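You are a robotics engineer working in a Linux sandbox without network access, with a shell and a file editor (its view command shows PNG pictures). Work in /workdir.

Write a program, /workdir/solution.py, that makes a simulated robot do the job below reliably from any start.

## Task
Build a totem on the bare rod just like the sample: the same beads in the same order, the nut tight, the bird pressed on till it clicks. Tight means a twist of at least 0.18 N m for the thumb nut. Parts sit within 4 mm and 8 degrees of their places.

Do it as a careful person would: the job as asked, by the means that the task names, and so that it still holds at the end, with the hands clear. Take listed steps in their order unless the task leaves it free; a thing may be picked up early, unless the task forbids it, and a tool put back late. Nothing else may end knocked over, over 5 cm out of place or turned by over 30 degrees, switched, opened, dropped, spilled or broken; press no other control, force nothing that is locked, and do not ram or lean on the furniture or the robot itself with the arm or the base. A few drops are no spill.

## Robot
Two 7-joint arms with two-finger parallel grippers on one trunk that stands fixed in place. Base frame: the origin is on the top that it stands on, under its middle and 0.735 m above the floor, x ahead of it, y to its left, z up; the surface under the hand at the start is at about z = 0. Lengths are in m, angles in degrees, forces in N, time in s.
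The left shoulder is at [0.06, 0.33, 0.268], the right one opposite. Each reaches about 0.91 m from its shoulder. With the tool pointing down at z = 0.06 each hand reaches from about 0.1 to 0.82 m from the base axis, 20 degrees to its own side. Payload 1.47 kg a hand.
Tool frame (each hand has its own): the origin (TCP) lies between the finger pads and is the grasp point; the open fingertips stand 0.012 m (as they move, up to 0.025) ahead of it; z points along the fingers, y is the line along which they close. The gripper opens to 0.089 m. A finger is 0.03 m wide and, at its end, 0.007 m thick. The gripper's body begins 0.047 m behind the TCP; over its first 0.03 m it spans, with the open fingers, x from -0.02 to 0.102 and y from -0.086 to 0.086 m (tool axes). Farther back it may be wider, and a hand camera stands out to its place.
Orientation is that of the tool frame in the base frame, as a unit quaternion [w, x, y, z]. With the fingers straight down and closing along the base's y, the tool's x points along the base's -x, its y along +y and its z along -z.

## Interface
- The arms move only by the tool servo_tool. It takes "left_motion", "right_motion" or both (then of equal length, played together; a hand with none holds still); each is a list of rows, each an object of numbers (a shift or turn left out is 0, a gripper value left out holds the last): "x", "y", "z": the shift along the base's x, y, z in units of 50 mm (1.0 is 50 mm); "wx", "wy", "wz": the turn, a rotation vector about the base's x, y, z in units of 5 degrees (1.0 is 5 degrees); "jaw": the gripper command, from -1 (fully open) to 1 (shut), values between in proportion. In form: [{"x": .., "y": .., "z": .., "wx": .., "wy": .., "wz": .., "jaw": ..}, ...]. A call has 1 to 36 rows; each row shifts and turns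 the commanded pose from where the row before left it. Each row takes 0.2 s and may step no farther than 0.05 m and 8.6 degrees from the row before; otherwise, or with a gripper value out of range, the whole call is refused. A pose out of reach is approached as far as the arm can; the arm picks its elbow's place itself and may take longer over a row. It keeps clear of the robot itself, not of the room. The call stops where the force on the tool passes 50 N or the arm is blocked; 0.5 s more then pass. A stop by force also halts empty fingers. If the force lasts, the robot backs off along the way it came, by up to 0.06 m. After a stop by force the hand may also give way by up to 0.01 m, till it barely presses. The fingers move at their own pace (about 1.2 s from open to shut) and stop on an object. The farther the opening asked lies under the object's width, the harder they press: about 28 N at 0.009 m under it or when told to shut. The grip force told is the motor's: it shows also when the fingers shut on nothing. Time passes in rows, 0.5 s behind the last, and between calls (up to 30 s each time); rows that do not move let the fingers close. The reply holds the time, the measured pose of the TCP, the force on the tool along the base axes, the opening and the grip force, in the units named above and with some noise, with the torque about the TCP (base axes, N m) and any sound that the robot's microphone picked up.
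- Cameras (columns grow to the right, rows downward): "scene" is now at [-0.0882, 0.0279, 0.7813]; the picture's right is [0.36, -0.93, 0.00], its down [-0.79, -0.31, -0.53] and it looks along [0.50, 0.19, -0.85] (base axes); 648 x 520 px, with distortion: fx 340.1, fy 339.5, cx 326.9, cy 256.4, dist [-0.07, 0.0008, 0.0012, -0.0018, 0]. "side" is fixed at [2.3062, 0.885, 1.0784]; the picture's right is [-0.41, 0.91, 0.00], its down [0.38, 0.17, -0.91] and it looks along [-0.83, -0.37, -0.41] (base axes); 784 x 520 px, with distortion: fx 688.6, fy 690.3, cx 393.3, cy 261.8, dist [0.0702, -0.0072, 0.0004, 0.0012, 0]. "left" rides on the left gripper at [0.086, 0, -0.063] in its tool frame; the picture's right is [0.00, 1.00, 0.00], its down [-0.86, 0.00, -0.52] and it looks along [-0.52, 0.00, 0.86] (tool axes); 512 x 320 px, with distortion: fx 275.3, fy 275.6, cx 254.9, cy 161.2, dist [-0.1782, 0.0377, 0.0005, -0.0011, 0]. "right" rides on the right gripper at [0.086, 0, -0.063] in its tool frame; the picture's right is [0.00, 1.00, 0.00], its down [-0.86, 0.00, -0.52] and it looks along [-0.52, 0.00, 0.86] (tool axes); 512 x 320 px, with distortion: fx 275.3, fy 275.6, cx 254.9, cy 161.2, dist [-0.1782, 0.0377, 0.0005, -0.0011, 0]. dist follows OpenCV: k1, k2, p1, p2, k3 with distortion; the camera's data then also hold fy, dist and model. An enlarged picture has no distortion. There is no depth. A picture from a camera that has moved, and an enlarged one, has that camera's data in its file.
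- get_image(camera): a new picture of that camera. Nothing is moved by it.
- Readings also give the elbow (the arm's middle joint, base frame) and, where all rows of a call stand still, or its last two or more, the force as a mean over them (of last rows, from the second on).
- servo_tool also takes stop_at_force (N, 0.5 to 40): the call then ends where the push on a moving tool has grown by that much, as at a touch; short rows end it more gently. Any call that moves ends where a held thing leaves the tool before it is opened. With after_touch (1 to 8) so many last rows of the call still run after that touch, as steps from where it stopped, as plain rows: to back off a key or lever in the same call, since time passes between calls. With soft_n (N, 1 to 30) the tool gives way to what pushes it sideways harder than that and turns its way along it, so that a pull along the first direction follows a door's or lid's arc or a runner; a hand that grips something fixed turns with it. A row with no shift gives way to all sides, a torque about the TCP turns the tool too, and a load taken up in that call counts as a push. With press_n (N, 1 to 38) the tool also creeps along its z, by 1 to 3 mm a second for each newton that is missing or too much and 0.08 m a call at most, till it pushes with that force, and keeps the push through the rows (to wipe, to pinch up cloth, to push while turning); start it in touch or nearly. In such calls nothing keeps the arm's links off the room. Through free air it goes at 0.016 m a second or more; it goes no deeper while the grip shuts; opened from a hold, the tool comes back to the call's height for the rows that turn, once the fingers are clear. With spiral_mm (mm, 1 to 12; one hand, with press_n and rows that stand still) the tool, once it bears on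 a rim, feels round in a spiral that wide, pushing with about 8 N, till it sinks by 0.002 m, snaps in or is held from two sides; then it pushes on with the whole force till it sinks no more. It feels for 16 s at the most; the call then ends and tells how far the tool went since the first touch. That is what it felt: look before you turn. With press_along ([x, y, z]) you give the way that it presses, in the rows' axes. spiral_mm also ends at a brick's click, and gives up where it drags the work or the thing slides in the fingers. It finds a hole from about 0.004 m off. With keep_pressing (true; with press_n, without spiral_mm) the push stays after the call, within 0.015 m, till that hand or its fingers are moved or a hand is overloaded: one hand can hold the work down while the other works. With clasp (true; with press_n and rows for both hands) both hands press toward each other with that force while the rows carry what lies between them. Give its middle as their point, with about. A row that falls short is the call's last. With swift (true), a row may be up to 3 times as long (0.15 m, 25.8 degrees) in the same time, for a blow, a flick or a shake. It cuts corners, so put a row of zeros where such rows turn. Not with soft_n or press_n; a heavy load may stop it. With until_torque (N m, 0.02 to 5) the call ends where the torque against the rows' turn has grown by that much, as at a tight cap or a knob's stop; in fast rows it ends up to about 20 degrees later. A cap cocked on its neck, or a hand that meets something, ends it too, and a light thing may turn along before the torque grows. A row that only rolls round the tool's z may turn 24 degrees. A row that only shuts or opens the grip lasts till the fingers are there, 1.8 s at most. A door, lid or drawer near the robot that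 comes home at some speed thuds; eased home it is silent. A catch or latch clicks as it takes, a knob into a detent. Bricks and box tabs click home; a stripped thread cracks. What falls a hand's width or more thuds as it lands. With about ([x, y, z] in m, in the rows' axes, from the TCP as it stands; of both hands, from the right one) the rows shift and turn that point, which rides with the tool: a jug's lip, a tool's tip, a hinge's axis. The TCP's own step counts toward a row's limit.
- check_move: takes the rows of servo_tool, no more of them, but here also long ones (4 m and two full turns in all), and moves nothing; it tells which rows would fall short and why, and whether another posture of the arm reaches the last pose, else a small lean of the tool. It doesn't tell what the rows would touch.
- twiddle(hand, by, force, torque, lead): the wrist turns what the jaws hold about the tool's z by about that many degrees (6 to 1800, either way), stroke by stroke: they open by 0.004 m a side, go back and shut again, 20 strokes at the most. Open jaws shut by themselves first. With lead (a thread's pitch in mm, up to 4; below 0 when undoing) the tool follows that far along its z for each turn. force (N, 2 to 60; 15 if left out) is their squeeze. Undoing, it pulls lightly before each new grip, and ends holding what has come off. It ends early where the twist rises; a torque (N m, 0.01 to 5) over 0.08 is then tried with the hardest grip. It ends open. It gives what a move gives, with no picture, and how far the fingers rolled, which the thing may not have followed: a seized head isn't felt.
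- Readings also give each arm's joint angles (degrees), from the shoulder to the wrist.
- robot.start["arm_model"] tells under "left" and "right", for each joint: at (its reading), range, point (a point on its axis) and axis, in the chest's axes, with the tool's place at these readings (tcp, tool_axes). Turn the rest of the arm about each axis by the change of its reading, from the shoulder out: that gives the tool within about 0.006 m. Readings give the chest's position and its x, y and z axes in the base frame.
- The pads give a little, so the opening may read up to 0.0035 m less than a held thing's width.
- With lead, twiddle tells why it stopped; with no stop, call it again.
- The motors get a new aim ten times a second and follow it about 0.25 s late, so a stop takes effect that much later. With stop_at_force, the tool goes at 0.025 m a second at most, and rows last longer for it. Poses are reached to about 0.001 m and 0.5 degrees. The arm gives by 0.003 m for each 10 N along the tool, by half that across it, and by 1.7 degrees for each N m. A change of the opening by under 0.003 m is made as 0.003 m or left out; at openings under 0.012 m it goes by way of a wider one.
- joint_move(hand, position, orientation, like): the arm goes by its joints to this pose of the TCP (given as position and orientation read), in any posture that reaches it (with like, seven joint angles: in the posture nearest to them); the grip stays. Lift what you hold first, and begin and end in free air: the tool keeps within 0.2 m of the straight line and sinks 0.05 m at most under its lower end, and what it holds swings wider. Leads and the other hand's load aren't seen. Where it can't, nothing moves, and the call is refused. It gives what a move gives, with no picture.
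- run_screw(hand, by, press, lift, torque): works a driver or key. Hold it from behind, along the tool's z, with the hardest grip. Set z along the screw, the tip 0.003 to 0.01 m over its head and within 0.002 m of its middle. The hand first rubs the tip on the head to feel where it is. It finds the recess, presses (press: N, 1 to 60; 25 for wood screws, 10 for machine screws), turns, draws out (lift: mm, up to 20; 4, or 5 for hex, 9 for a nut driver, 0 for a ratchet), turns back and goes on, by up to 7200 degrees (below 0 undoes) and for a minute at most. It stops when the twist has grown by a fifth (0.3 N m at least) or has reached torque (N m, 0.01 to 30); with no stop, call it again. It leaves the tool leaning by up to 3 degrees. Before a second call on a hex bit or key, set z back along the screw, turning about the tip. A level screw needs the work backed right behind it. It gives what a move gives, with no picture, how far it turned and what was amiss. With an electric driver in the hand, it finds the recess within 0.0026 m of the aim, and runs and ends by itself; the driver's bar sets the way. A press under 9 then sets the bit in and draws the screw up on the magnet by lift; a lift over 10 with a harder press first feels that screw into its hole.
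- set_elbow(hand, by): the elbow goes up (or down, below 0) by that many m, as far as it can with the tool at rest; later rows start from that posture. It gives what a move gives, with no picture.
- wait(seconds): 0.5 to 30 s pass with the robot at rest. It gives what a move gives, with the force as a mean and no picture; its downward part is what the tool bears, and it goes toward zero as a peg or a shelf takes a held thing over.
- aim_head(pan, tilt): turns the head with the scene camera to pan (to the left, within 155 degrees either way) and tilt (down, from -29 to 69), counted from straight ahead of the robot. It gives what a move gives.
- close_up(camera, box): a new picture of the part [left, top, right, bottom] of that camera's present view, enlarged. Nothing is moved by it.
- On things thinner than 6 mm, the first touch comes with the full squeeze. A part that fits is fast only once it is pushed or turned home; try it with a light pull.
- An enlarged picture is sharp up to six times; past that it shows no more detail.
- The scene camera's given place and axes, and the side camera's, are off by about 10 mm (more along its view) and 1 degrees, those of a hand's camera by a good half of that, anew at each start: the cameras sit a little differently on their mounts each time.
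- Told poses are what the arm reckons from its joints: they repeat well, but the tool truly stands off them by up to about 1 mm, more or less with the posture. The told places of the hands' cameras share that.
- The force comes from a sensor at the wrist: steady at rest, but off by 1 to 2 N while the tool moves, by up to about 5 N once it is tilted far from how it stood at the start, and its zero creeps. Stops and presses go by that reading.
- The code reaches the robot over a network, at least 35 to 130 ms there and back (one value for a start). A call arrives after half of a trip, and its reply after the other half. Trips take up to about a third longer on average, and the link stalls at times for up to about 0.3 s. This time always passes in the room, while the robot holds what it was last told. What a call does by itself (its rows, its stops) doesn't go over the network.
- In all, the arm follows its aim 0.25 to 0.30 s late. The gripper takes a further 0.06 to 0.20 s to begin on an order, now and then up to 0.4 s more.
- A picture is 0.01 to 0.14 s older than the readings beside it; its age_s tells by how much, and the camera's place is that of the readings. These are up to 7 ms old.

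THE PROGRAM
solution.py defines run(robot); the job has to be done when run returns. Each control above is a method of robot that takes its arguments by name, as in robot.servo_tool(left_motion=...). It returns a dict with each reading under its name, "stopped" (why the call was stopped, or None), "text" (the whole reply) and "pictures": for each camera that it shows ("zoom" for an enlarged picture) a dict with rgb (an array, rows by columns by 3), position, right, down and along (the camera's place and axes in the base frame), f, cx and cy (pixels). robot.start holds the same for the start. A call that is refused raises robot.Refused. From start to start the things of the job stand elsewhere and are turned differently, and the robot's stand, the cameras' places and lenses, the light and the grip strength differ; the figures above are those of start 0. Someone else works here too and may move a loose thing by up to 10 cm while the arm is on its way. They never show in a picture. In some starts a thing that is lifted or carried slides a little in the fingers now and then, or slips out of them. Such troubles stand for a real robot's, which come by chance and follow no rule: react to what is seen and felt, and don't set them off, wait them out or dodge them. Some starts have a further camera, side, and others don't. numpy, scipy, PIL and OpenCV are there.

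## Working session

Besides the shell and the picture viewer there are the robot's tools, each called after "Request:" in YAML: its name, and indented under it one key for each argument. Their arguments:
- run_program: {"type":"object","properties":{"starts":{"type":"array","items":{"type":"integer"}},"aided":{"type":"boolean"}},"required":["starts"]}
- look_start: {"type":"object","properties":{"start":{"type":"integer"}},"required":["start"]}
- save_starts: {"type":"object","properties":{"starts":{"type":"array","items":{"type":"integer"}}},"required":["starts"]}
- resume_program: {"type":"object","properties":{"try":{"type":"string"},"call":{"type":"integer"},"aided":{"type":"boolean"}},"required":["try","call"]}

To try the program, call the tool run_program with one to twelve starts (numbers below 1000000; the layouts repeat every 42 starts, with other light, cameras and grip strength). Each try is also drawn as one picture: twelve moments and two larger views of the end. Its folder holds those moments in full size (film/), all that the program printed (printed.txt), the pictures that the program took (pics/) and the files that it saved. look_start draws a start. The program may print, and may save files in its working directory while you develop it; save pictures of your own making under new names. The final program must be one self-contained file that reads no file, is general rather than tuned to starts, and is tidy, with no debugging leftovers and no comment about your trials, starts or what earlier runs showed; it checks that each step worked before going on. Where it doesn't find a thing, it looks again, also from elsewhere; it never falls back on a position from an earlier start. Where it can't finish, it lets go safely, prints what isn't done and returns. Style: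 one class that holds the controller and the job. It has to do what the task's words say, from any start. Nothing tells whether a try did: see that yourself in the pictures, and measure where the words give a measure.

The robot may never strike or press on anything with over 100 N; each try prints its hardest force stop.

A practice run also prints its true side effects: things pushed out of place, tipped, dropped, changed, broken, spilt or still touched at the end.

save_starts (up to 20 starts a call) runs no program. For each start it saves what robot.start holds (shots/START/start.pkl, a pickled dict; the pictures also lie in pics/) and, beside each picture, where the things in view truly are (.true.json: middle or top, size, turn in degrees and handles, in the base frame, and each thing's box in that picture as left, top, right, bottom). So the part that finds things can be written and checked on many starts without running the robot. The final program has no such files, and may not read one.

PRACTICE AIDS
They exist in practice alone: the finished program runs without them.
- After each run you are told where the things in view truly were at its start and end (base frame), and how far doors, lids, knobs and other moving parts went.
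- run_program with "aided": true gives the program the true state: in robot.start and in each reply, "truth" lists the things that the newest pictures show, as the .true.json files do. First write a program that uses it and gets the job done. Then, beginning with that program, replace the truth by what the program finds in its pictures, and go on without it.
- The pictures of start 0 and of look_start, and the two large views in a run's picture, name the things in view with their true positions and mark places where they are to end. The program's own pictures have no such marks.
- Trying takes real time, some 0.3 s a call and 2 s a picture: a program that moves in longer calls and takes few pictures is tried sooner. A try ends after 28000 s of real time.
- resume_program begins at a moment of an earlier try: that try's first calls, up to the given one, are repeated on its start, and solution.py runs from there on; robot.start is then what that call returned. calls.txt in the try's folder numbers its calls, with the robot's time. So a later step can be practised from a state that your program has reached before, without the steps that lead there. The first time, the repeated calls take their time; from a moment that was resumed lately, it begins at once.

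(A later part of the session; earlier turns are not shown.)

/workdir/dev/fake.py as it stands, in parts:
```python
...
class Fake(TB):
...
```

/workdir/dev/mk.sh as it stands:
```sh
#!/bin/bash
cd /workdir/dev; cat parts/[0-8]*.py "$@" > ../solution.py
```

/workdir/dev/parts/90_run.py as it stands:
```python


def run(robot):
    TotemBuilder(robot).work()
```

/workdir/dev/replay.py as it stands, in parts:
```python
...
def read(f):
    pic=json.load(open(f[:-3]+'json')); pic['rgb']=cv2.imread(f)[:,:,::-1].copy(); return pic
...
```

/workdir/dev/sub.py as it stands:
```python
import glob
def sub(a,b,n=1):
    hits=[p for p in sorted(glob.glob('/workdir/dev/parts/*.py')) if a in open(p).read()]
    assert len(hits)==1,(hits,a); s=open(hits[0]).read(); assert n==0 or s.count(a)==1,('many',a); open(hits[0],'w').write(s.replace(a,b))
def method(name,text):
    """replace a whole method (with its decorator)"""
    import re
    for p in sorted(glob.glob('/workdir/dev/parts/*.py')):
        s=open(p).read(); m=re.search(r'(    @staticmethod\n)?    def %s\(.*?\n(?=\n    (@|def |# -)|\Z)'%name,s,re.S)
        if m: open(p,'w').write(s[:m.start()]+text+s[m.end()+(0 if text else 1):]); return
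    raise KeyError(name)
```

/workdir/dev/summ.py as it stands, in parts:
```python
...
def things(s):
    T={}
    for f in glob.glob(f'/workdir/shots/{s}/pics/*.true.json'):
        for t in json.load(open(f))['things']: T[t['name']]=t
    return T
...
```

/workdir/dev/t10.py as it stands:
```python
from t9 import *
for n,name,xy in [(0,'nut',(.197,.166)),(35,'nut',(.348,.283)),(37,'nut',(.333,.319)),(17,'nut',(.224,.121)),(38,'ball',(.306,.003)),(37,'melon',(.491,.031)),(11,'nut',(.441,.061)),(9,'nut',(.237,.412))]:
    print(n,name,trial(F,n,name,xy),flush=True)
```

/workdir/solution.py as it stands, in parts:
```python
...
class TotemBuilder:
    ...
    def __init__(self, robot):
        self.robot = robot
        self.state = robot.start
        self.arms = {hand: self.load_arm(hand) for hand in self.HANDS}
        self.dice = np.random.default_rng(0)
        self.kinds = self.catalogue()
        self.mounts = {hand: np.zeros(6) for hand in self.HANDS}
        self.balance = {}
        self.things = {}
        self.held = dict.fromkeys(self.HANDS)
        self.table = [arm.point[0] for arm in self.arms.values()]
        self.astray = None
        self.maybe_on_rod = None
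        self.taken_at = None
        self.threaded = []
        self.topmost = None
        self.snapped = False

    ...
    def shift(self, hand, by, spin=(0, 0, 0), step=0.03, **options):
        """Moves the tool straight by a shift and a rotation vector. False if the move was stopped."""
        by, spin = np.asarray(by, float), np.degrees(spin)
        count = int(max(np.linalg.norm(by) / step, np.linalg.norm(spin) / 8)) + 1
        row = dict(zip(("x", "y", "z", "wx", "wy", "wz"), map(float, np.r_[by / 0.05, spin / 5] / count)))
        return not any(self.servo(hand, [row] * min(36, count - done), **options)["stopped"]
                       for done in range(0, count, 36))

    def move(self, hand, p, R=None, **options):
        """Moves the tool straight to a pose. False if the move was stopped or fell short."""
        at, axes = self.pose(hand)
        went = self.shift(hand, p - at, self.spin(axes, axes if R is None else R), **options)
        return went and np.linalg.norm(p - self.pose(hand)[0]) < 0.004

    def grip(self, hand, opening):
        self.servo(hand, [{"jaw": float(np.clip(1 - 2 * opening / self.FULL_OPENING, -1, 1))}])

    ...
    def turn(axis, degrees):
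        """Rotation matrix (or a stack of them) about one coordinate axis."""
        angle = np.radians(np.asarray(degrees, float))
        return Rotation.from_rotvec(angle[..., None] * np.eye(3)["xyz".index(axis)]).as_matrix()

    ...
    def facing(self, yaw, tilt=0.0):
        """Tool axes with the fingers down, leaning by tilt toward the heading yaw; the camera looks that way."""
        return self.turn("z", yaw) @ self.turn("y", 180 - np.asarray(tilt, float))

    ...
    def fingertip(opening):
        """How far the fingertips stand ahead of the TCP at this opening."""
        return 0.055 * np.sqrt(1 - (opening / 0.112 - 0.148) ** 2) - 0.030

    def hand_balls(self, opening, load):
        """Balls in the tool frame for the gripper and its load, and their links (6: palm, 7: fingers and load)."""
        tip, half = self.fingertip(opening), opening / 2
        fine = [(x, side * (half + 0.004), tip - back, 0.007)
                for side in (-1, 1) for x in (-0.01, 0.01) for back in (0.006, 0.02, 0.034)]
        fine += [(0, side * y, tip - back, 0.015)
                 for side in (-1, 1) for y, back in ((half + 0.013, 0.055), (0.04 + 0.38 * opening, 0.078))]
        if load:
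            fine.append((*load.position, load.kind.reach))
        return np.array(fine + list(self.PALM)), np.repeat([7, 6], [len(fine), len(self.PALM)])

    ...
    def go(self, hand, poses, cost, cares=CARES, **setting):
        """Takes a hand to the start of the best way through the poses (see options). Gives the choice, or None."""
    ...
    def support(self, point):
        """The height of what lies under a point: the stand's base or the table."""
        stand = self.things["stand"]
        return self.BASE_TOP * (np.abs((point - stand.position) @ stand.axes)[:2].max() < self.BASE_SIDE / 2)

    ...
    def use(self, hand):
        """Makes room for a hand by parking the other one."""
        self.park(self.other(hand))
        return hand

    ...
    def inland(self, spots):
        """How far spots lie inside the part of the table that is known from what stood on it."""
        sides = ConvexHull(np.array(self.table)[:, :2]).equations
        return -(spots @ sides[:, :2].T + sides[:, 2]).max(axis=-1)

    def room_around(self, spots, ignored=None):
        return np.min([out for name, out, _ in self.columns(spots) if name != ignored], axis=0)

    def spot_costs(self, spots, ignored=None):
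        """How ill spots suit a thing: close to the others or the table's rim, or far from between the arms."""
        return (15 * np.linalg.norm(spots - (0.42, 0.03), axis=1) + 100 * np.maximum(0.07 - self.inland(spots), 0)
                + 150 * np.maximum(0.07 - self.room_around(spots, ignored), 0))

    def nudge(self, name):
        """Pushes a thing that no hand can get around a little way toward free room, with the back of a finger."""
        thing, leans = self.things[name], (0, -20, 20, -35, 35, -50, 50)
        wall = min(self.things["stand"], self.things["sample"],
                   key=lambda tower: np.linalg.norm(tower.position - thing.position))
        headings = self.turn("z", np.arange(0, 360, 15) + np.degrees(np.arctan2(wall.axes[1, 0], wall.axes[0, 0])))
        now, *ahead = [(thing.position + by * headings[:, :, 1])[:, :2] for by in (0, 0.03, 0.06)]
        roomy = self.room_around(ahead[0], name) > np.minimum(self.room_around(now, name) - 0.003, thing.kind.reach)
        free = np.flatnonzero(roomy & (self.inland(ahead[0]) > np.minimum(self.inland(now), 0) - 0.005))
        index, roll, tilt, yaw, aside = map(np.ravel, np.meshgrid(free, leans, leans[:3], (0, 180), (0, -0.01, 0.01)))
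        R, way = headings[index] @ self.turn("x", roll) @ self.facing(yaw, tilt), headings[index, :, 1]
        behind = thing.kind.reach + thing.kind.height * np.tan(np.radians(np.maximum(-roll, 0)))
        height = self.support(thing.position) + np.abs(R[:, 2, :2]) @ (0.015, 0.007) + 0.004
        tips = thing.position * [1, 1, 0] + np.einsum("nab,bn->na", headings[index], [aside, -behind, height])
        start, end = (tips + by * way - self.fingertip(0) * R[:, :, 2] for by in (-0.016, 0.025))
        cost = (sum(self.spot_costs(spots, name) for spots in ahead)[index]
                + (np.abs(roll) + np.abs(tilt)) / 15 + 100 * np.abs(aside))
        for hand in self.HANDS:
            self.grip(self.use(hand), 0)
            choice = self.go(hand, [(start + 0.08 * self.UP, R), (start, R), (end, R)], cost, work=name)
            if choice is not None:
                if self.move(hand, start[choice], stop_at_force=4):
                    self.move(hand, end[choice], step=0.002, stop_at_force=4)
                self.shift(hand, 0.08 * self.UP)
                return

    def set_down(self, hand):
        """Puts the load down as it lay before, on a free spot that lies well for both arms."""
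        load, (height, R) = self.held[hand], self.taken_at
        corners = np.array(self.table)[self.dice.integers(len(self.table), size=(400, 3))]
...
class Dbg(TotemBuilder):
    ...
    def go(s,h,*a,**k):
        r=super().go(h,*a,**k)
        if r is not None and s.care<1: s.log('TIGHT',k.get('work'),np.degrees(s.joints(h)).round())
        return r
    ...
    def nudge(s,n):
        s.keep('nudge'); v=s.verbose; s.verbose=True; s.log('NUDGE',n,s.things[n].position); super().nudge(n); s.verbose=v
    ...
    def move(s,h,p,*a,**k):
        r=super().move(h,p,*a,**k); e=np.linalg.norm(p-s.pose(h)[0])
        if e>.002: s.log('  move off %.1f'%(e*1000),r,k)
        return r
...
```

View /workdir/runs/075_start9/film.png

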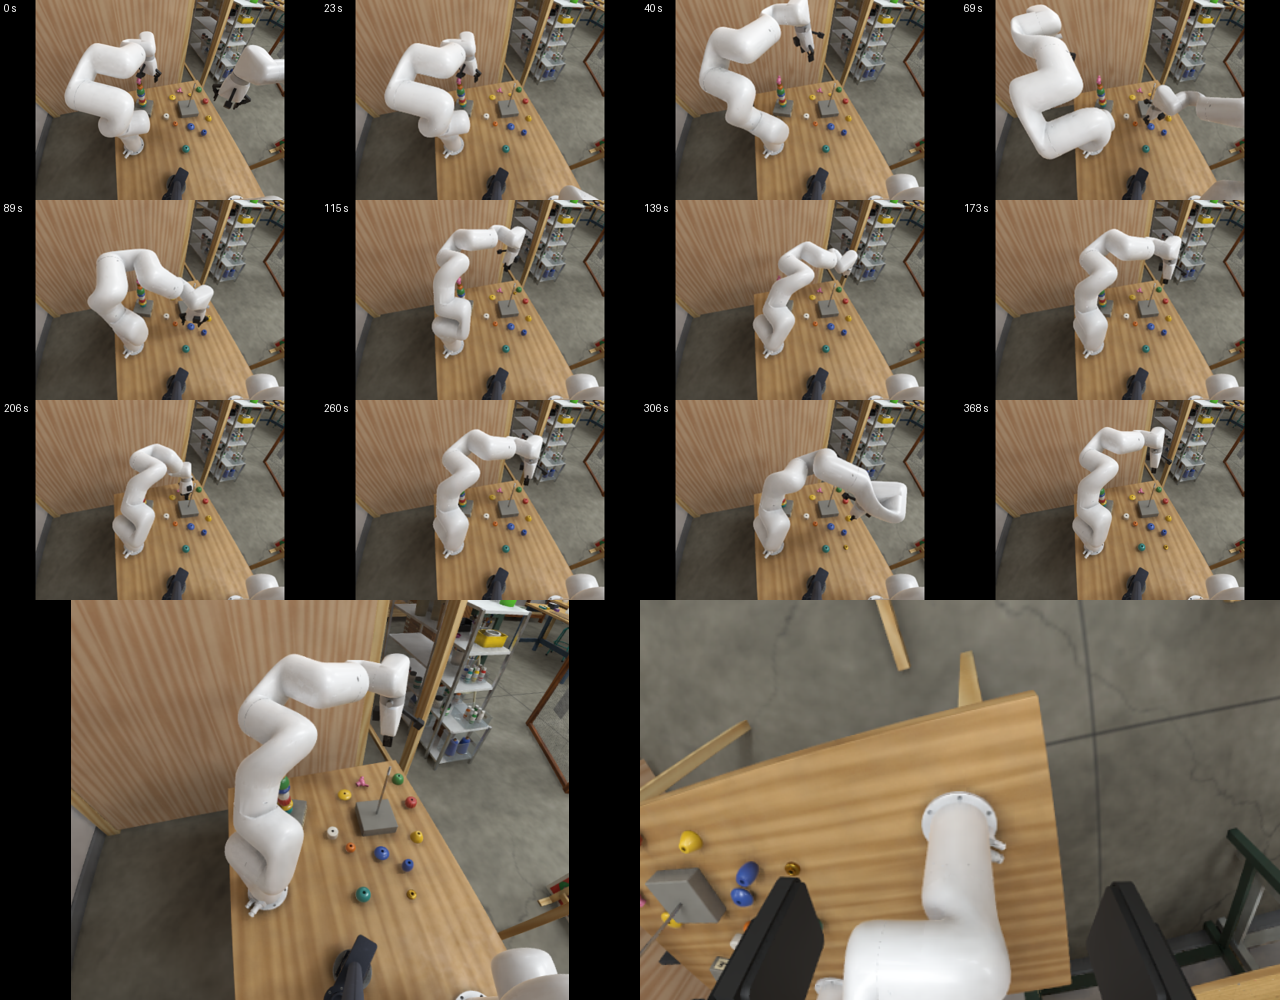

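```bash
cd /workdir/runs; tail -32 075_start9/log.txt | grep -E "NUDGE|FOUND|PUSH|MOVED" | cut -c1-200; echo; for d in 075_start{9,30,37,39}; do grep -E "FOUND nut|PUSH|FORCE" $d/log.txt | cut -c1-150 | head -12; echo; done; cat /tmp/feas.txt | tail -14
```

```text
[190 318] FOUND nut (array([ 0.2821, -0.0693,  0.007 ]), array([ 0.,  0., -1.]), np.float64(0.71), 'err [-299.9 -242.3  -81. ] tilt 180')
[190 318] NUDGE ball [0.2024 0.0378 0.02  ]
[193 324] PUSH way [-0.1559  0.9878] roll 50 tilt -0
[201 339] FOUND ball (array([0.1989, 0.0635, 0.02  ]), array([0., 0., 1.]), np.float64(0.56), 'err [-4.1 25.5  0. ] tilt 0')
[201 339] MOVED ball [0. 0. 0.] tilt 0
[201 339] NUDGE bird [0.6287 0.2862 0.0128]
[205 348] PUSH way [-0.3589 -0.9334] roll 46 tilt -13
[214 368] FOUND bird (array([0.6258, 0.2764, 0.0128]), array([ 0.874 , -0.4703,  0.1219]), np.float64(0.69), 'err [ -3.2 -10.6   0.8] tilt 84')
[214 368] MOVED bird [0. 0. 0.] tilt 84

[66 120] FOUND nut (array([0.675 , 0.1656, 0.007 ]), array([-0.,  0., -1.]), np.float64(0.61), 'err [-1.  -0.4 -0. ] tilt 180')
[89 153]    servo l [0.5706, 0.1827, 0.0283] F [0.3, -0.1, 0.4] T [0.01, -0.01, -0.01] o 0.0276 15.7 stopped in row 3 (left hand): FORCE 
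[104 171] FOUND nut (array([0.57  , 0.1799, 0.007 ]), array([-0.,  0.,  1.]), np.float64(0.63), 'err [-0.  -2.1 -0. ] tilt 180')
[107 178] PUSH way [ 0.8087 -0.5882] roll -0 tilt -20
[109 184]    servo l [0.5714, 0.2024, 0.0333] F [0.0, 0.2, -0.1] T [-0.03, 0.01, -0.02] o 0.0 23.0 stopped in row 11 (left hand): FORCE 
[115 192] FOUND nut (array([0.5726, 0.1798, 0.007 ]), array([-0.,  0., -1.]), np.float64(0.67), 'err [-0.4 -0.2  0. ] tilt 180')
[118 199] PUSH way [ 0.8087 -0.5882] roll -0 tilt -20
[120 206]    servo l [0.5729, 0.2018, 0.0327] F [-0.3, 0.2, -0.1] T [-0.03, -0.03, -0.01] o 0.0 22.8 stopped in row 11 (left hand): FORCE 
[126 214] FOUND nut (array([0.5736, 0.1788, 0.007 ]), array([-0.,  0., -1.]), np.float64(0.62), 'err [ 0.6 -1.2  0. ] tilt 180')
[129 220] PUSH way [ 0.8087 -0.5882] roll -0 tilt -20
[131 228]    servo l [0.5769, 0.199, 0.0329] F [0.0, 0.2, -0.1] T [-0.02, -0.01, -0.03] o 0.0 21.7 stopped in row 13 (left hand): FORCE 
[137 235] FOUND nut (array([0.5774, 0.1758, 0.007 ]), array([-0.,  0., -1.]), np.float64(0.64), 'err [ 4.4 -4.2  0. ] tilt 180')

[63 102]    servo l [0.5439, 0.214, 0.0281] F [-0.1, 0.0, 0.2] T [0.01, -0.03, 0.0] o 0.0285 17.4 stopped in row 3 (left hand): FORCE 
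[70 110] FOUND nut (array([0.5447, 0.2141, 0.007 ]), array([ 0., -0.,  1.]), np.float64(0.79), 'err [0.7 0.1 0. ] tilt 0')
[73 117] PUSH way [ 0.8358 -0.5491] roll -0 tilt -20
[75 125]    servo l [0.5521, 0.2312, 0.0324] F [-0.3, 0.0, -0.5] T [-0.02, -0.03, 0.01] o 0.0 22.0 stopped in row 17 (left hand): FORCE 
[81 132] FOUND nut (array([0.5589, 0.2008, 0.007 ]), array([0., 0., 1.]), np.float64(0.83), 'err [ 0.9 -0.2  0. ] tilt 0')
[84 138] PUSH way [ 0.6652 -0.7467] roll 0 tilt -20
[91 153] FOUND nut (array([0.5801, 0.1765, 0.007 ]), array([-0.,  0.,  1.]), np.float64(0.81), 'err [1.1 0.5 0. ] tilt 0')
[115 185]    servo l [0.265, -0.0674, 0.0271] F [-0.1, -0.2, 0.2] T [0.0, 0.02, -0.01] o 0.0275 17.3 stopped in row 3 (left hand): FORCE 
[123 196] FOUND nut (array([ 0.2654, -0.0675,  0.007 ]), array([-0., -0.,  1.]), np.float64(0.74), 'err [0.4 0.5 0. ] tilt 0')
[130 210] PUSH way [ 0.4493 -0.8934] roll 20 tilt -0
[148 241] PUSH way [-0.4493  0.8934] roll 46 tilt 13

[71 115] FOUND nut (array([0.512 , 0.1878, 0.007 ]), array([ 0., -0.,  1.]), np.float64(0.73), 'err [ 0.  -1.2  0. ] tilt 0')
[74 122] PUSH way [ 0.7349 -0.6782] roll -0 tilt -20
[76 130]    servo l [0.5268, 0.1995, 0.0323] F [0.3, -0.4, 0.3] T [0.07, 0.05, -0.02] o 0.0 20.1 stopped in row 20 (left hand): FORCE 
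[81 136] FOUND nut (array([0.5265, 0.1682, 0.007 ]), array([-0., -0.,  1.]), np.float64(0.79), 'err [ 0.5 -0.8  0. ] tilt 0')
[84 143] PUSH way [ 0.7349 -0.6782] roll -0 tilt -20
[86 149]    servo l [0.5313, 0.1889, 0.0322] F [0.4, -0.4, 0.5] T [0.09, 0.05, -0.03] o 0.0 20.6 stopped in row 12 (left hand): FORCE 
[91 155] FOUND nut (array([0.5334, 0.1599, 0.007 ]), array([-0., -0.,  1.]), np.float64(0.78), 'err [ 0.4 -1.1  0. ] tilt 0')
[93 160] PUSH way [-0.2974  0.9548] roll 0 tilt -20
[100 176] FOUND nut (array([0.5236, 0.187 , 0.007 ]), array([ 0., -0.,  1.]), np.float64(0.7), 'err [ 0.6 -1.   0. ] tilt 0')
[117 203]    servo l [0.3051, 0.0544, 0.0278] F [0.4, -0.3, 0.5] T [0.06, 0.07, 0.0] o 0.03 17.5 stopped in row 3 (left hand): FORCE 
[123 208] FOUND nut (array([0.3061, 0.0552, 0.007 ]), array([ 0., -0.,  1.]), np.float64(0.8), 'err [0.1 0.2 0. ] tilt 0')
[126 215] PUSH way [-0.9755  0.2199] roll -19 tilt -19

[69 117] FOUND nut (array([0.2853, 0.0653, 0.007 ]), array([0., 0., 1.]), np.float64(0.74), 'err [-0.7 -0.7 -0. ] tilt 0')
[71 122] PUSH way [ 0.4762 -0.8793] roll 0 tilt -20
[73 130]    servo l [0.2692, 0.0565, 0.0332] F [0.0, 0.0, 0.0] T [0.01, -0.01, 0.01] o 0.0 22.7 stopped in row 17 (left hand): FORCE 
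[78 134] FOUND nut (array([0.2987, 0.0506, 0.007 ]), array([0., 0., 1.]), np.float64(0.74), 'err [-0.3 -0.4 -0. ] tilt 0')
[80 138] PUSH way [ 0.4762 -0.8793] roll 0 tilt -20
[82 146]    servo l [0.2813, 0.0435, 0.0331] F [0.0, 0.0, 0.0] T [0.01, 0.01, 0.01] o 0.0 22.6 stopped in row 17 (left hand): FORCE 
[87 150] FOUND nut (array([0.3114, 0.037 , 0.007 ]), array([-0.,  0.,  1.]), np.float64(0.8), 'err [ 0.4  0.  -0. ] tilt 0')
[89 154] PUSH way [ 0.4762 -0.8793] roll 0 tilt -20
[96 167] FOUND nut (array([0.3247, 0.0112, 0.007 ]), array([-0.,  0.,  1.]), np.float64(0.75), 'err [-0.3  0.2 -0. ] tilt 0')
[110 188]    servo l [0.2465, -0.0045, 0.0307] F [-0.2, -0.1, 1.3] T [-0.01, 0.05, 0.01] o 0.0275 17.4 stopped in row 3 (left hand): FORCE 
[116 194] FOUND nut (array([ 0.2462, -0.0044,  0.007 ]), array([-0., -0.,  1.]), np.float64(0.8), 'err [ 0.2  0.6 -0. ] tilt 0')
[120 201] PUSH way [-0.9585  0.2851] roll 33 tilt 16

17 ball:l-15 diam:l-15 26s
18  20s
19 drum:l-15 18s
20 bell:l-15 18s
21 diam:l-15 nut:l-15 17s
22  13s
23 ball:l-15 10s
24 ball:r0 berr:l-15 bird:r0 43s
25 drum:l-15 12s
26  16s
27  19s
28 bird:l-15 14s
29 melo:l-15 drum:r0 42s
30  16s
```

```bash
cd /workdir/dev; cat > /tmp/ed.py <<'E'
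import sys; sys.path.insert(0,'/workdir/dev')
from sub import *
method('nudge','''    def nudge(self, name):
        """Pushes a thing that no hand can get around a little way toward free room, with the back of a finger.

        Beside a tower the hand leans and the push runs along the base. Chance has a say, so that attempts differ.
        """
        thing, leans = self.things[name], (0, -20, 20, -35, 35, 50)
        wall = min(self.things["stand"], self.things["sample"],
                   key=lambda tower: np.linalg.norm(tower.position - thing.position))
        headings = self.turn("z", np.arange(0, 360, 15) + np.degrees(np.arctan2(wall.axes[1, 0], wall.axes[0, 0])))
        now, *ahead = [(thing.position + by * headings[:, :, 1])[:, :2] for by in (0, 0.03, 0.06)]
        roomy = self.room_around(ahead[0], name) > np.minimum(self.room_around(now, name) - 0.003, thing.kind.reach)
        free = np.flatnonzero(roomy & (self.inland(ahead[0]) > np.minimum(self.inland(now), 0) - 0.005))
        way, roll, tilt, yaw, aside = map(np.ravel, np.meshgrid(free, leans, leans[:3], (0, 180), (0, -0.007, 0.007)))
        R = headings[way] @ self.turn("x", roll) @ self.facing(yaw, tilt)
        behind = thing.kind.reach + thing.kind.height * np.tan(np.radians(np.maximum(-roll, 0)))
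        height = self.support(thing.position) + np.abs(R[:, 2, :2]) @ (0.015, 0.007) + 0.003
        tips = thing.position * [1, 1, 0] + np.einsum("nab,bn->na", headings[way], [aside, -behind, height])
        start, end = (tips + by * headings[way, :, 1] - self.fingertip(0) * R[:, :, 2] for by in (-0.016, 0.025))
        cost = (sum(self.spot_costs(spots, name) for spots in ahead)[way] + 100 * np.abs(aside)
                + (np.abs(roll) + np.abs(tilt)) / 15 + self.dice.uniform(0, 3, len(way)))
        for hand in self.HANDS:
            self.grip(self.use(hand), 0)
            choice = self.go(hand, [(start + 0.08 * self.UP, R), (start, R), (end, R)], cost, work=name)
            if choice is not None:
                if self.move(hand, start[choice], stop_at_force=4):
                    self.move(hand, end[choice], step=0.002, stop_at_force=4)
                self.shift(hand, 0.08 * self.UP)
                return
''')
sub('''        fine += [(0, side * y, tip - back, 0.015)
                 for side in (-1, 1) for y, back in ((half + 0.013, 0.055), (0.04 + 0.38 * opening, 0.078))]
''','''        knuckles = (half + 0.013, 0.055), (max(0.04 + 0.38 * opening, 0.048), 0.078)
        fine += [(0, side * y, tip - back, 0.015) for side in (-1, 1) for y, back in knuckles]
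''')
E
python /tmp/ed.py; ./mk.sh parts/90_run.py; awk 'length>120' ../solution.py; python -c "import ast;ast.parse(open('../solution.py').read())"; diff old/final_v5.py ../solution.py | head -120
export OMP_NUM_THREADS=1 OPENBLAS_NUM_THREADS=1; python t10.py; tail -11 /tmp/feas.txt
```

```text
315,316c315,316
<         fine += [(0, side * y, tip - back, 0.015)
<                  for side in (-1, 1) for y, back in ((half + 0.013, 0.055), (0.04 + 0.38 * opening, 0.078))]
---
>         knuckles = (half + 0.013, 0.055), (max(0.04 + 0.38 * opening, 0.048), 0.078)
>         fine += [(0, side * y, tip - back, 0.015) for side in (-1, 1) for y, back in knuckles]
334,335c334,335
<     def columns(self):
<         """What stands on the table, as upright cylinders (name, x, y, radius, top)."""
---
>     def columns(self, spots):
>         """What stands on the table, as upright prisms: name, distance from the spots as seen from above, and top."""
337c337,338
<             x, y, z = thing.position
---
>             offset = spots[..., :2] - thing.position[:2]
>             away = np.linalg.norm(offset, axis=-1)
339c340
<                 yield name, x, y, thing.kind.reach, z + (thing.kind.cloud @ thing.axes[2]).max()
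---
>                 yield name, away - thing.kind.reach, thing.position[2] + (thing.kind.cloud @ thing.axes[2]).max()
341,343c342,343
<             yield "base", x, y, 0.067, self.BASE_TOP
<             for corner in ((1, 1), (1, -1), (-1, 1), (-1, -1)):
<                 yield "base", *(thing.position + 0.043 * thing.axes @ (*corner, 0))[:2], 0.031, self.BASE_TOP
---
>             out = np.abs(offset @ thing.axes[:2, :2]) - self.BASE_SIDE / 2
>             yield "base", np.linalg.norm(out.clip(0), axis=-1) + out.max(axis=-1).clip(None, 0) - 0.004, self.BASE_TOP
345c345
<                 yield name, x, y, 0.03, self.TOTEM_TOP
---
>                 yield name, away - 0.03, self.TOTEM_TOP
347,348c347,348
<                 yield name, x, y, 0.006, self.ROD_TOP - 0.007
<                 yield name, x, y, 0.028, self.stack_top()
---
>                 yield name, away - 0.006, self.ROD_TOP - 0.007
>                 yield name, away - 0.028, self.stack_top()
359c359
<         x, y, z = np.moveaxis(centres, -1, 0)
---
>         z = centres[..., 2]
363,364c363,364
<         for name, cx, cy, radius, top in self.columns():
<             out, above = np.hypot(x - cx, y - cy) - radius, z - top
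---
>         for name, out, top in self.columns(centres):
>             above = z - top
1170a1171,1173
>     def room_around(self, spots, ignored=None):
>         return np.min([out for name, out, _ in self.columns(spots) if name != ignored], axis=0)
> 
1173,1176c1176,1177
<         room = np.min([np.linalg.norm(spots - (x, y), axis=1) - radius
<                        for name, x, y, radius, _ in self.columns() if name != ignored], axis=0)
<         return (15 * np.linalg.norm(spots - (0.42, 0.03), axis=1) + 150 * np.maximum(0.07 - room, 0)
<                 + 100 * np.maximum(0.07 - self.inland(spots), 0))
---
>         return (15 * np.linalg.norm(spots - (0.42, 0.03), axis=1) + 100 * np.maximum(0.07 - self.inland(spots), 0)
>                 + 150 * np.maximum(0.07 - self.room_around(spots, ignored), 0))
1179,1185c1180,1198
<         """Pushes a thing that no hand can get around a little way toward free room, with the back of a finger."""
<         thing, R = self.things[name], self.facing(np.tile(np.arange(0, 360, 15), 2))
<         way = R[:, :, 1] * np.repeat([[1], [-1]], len(R) // 2, axis=0)
<         height = self.support(thing.position) + self.fingertip(0) + 0.005
<         behind = np.r_[thing.position[:2], height] - thing.kind.reach * way
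<         start, end = behind - 0.016 * way, behind + 0.02 * way
<         cost = sum(self.spot_costs((thing.position + by * way)[:, :2], name) for by in (0.015, 0.03, 0.045))
---
>         """Pushes a thing that no hand can get around a little way toward free room, with the back of a finger.
> 
>         Beside a tower the hand leans and the push runs along the base. Chance has a say, so that attempts differ.
>         """
>         thing, leans = self.things[name], (0, -20, 20, -35, 35, 50)
>         wall = min(self.things["stand"], self.things["sample"],
>                    key=lambda tower: np.linalg.norm(tower.position - thing.position))
>         headings = self.turn("z", np.arange(0, 360, 15) + np.degrees(np.arctan2(wall.axes[1, 0], wall.axes[0, 0])))
>         now, *ahead = [(thing.position + by * headings[:, :, 1])[:, :2] for by in (0, 0.03, 0.06)]
>         roomy = self.room_around(ahead[0], name) > np.minimum(self.room_around(now, name) - 0.003, thing.kind.reach)
>         free = np.flatnonzero(roomy & (self.inland(ahead[0]) > np.minimum(self.inland(now), 0) - 0.005))
>         way, roll, tilt, yaw, aside = map(np.ravel, np.meshgrid(free, leans, leans[:3], (0, 180), (0, -0.007, 0.007)))
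>         R = headings[way] @ self.turn("x", roll) @ self.facing(yaw, tilt)
>         behind = thing.kind.reach + thing.kind.height * np.tan(np.radians(np.maximum(-roll, 0)))
>         height = self.support(thing.position) + np.abs(R[:, 2, :2]) @ (0.015, 0.007) + 0.003
>         tips = thing.position * [1, 1, 0] + np.einsum("nab,bn->na", headings[way], [aside, -behind, height])
>         start, end = (tips + by * headings[way, :, 1] - self.fingertip(0) * R[:, :, 2] for by in (-0.016, 0.025))
>         cost = (sum(self.spot_costs(spots, name) for spots in ahead)[way] + 100 * np.abs(aside)
>                 + (np.abs(roll) + np.abs(tilt)) / 15 + self.dice.uniform(0, 3, len(way)))
0 nut (1, [('l', -73, -35, 35)])
35 nut ('stuck', [('l', 53, 35, 34)])
37 nut (2, [('l', -158, 0, 19), ('l', -158, 0, 19)])
17 nut ('stuck', [('l', 20, 18, 27)])
38 ball ('stuck', [])
37 melon (0, [])
11 nut (1, [('l', -149, 0, 19)])
9 nut ('long', [('l', -67, 35, 34), ('l', 112, 50, 49), ('l', -66, 20, 20), ('l', 112, 50, 49), ('l', -66, 20, 20), ('l', 112, 50, 49), ('l', -66, 50, 49), ('l', 112, 50, 49), ('l', -66, 20, 20), ('l', 112, 50, 49)])
25 drum:l-15 12s
26  16s
27  19s
28 bird:l-15 14s
29 melo:l-15 drum:r0 42s
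30  16s
31 diam:l-15 bell:l-15 13s
32 sauc:l-15 melo:l-15 8s
33 melo:l-15 nut:l15 14s
34  13s
35 nut:l-15 16s
```

```bash
cd /workdir/dev; cat > /tmp/ed.py <<'E'
import sys; sys.path.insert(0,'/workdir/dev')
from sub import *
sub('''        free = np.flatnonzero(roomy & (self.inland(ahead[0]) > np.minimum(self.inland(now), 0) - 0.005))
''','''        inward = self.inland(ahead[0]) > np.minimum(self.inland(now), 0) - 0.005
        free = np.flatnonzero(roomy & inward & (headings[:, :, 1] @ self.last_push > -0.5))
        self.last_push = np.zeros(3)
''')
sub('''                if self.move(hand, start[choice], stop_at_force=4):
                    self.move(hand, end[choice], step=0.002, stop_at_force=4)
''','''                down = self.move(hand, start[choice], stop_at_force=4)
                if down and self.move(hand, end[choice], step=0.002, stop_at_force=4):
                    self.last_push = headings[way[choice], :, 1]
''')
sub('''        self.taken_at = None
''','''        self.taken_at = None
        self.last_push = np.zeros(3)
''')
E
python /tmp/ed.py; ./mk.sh parts/90_run.py; awk 'length>120' ../solution.py
export OMP_NUM_THREADS=1 OPENBLAS_NUM_THREADS=1; python t10.py; python - <<'E'
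from fake import *
s=Fake(0); s.room_around=lambda spots,name=None: -np.linalg.norm(spots-s.things['nut'].position[:2],axis=1)
try: s.nudge('nut'); print('empty ok')
except Exception as e: print(repr(e))
E
tail -7 /tmp/feas.txt; grep -c . /tmp/feas.txt; grep -E "FAIL|RELOC|Error" /tmp/feas.txt
```

```text
0 nut (1, [('l', -73, -35, 35)])
35 nut ('stuck', [('l', 53, 35, 34)])
37 nut (2, [('l', -158, 0, 19), ('l', -158, 0, 19)])
17 nut ('stuck', [('l', 20, 18, 27)])
38 ball ('stuck', [])
37 melon (0, [])
11 nut (1, [('l', -149, 0, 19)])
9 nut (3, [('l', -67, 35, 34), ('l', -67, 46, 52), ('l', -67, -34, 34)])
empty ok
32 sauc:l-15 melo:l-15 8s
33 melo:l-15 nut:l15 14s
34  13s
35 nut:l-15 16s
36  16s
37 diam:l-15 14s
38  14s
39
```

```bash
cd /workdir/dev; cp ../solution.py old/final_v6.py; rm -rf old/parts_v6; cp -r parts old/parts_v6; md5sum ../solution.py; tail -5 ../solution.py; grep -n "open(\|pickle\|truth" ../solution.py
```

```text
b548deedb26bcaa5edf15472867376ff  ../solution.py
                print(f"The {hand} arm is not parked: {trouble}.")


def run(robot):
    TotemBuilder(robot).work()
```

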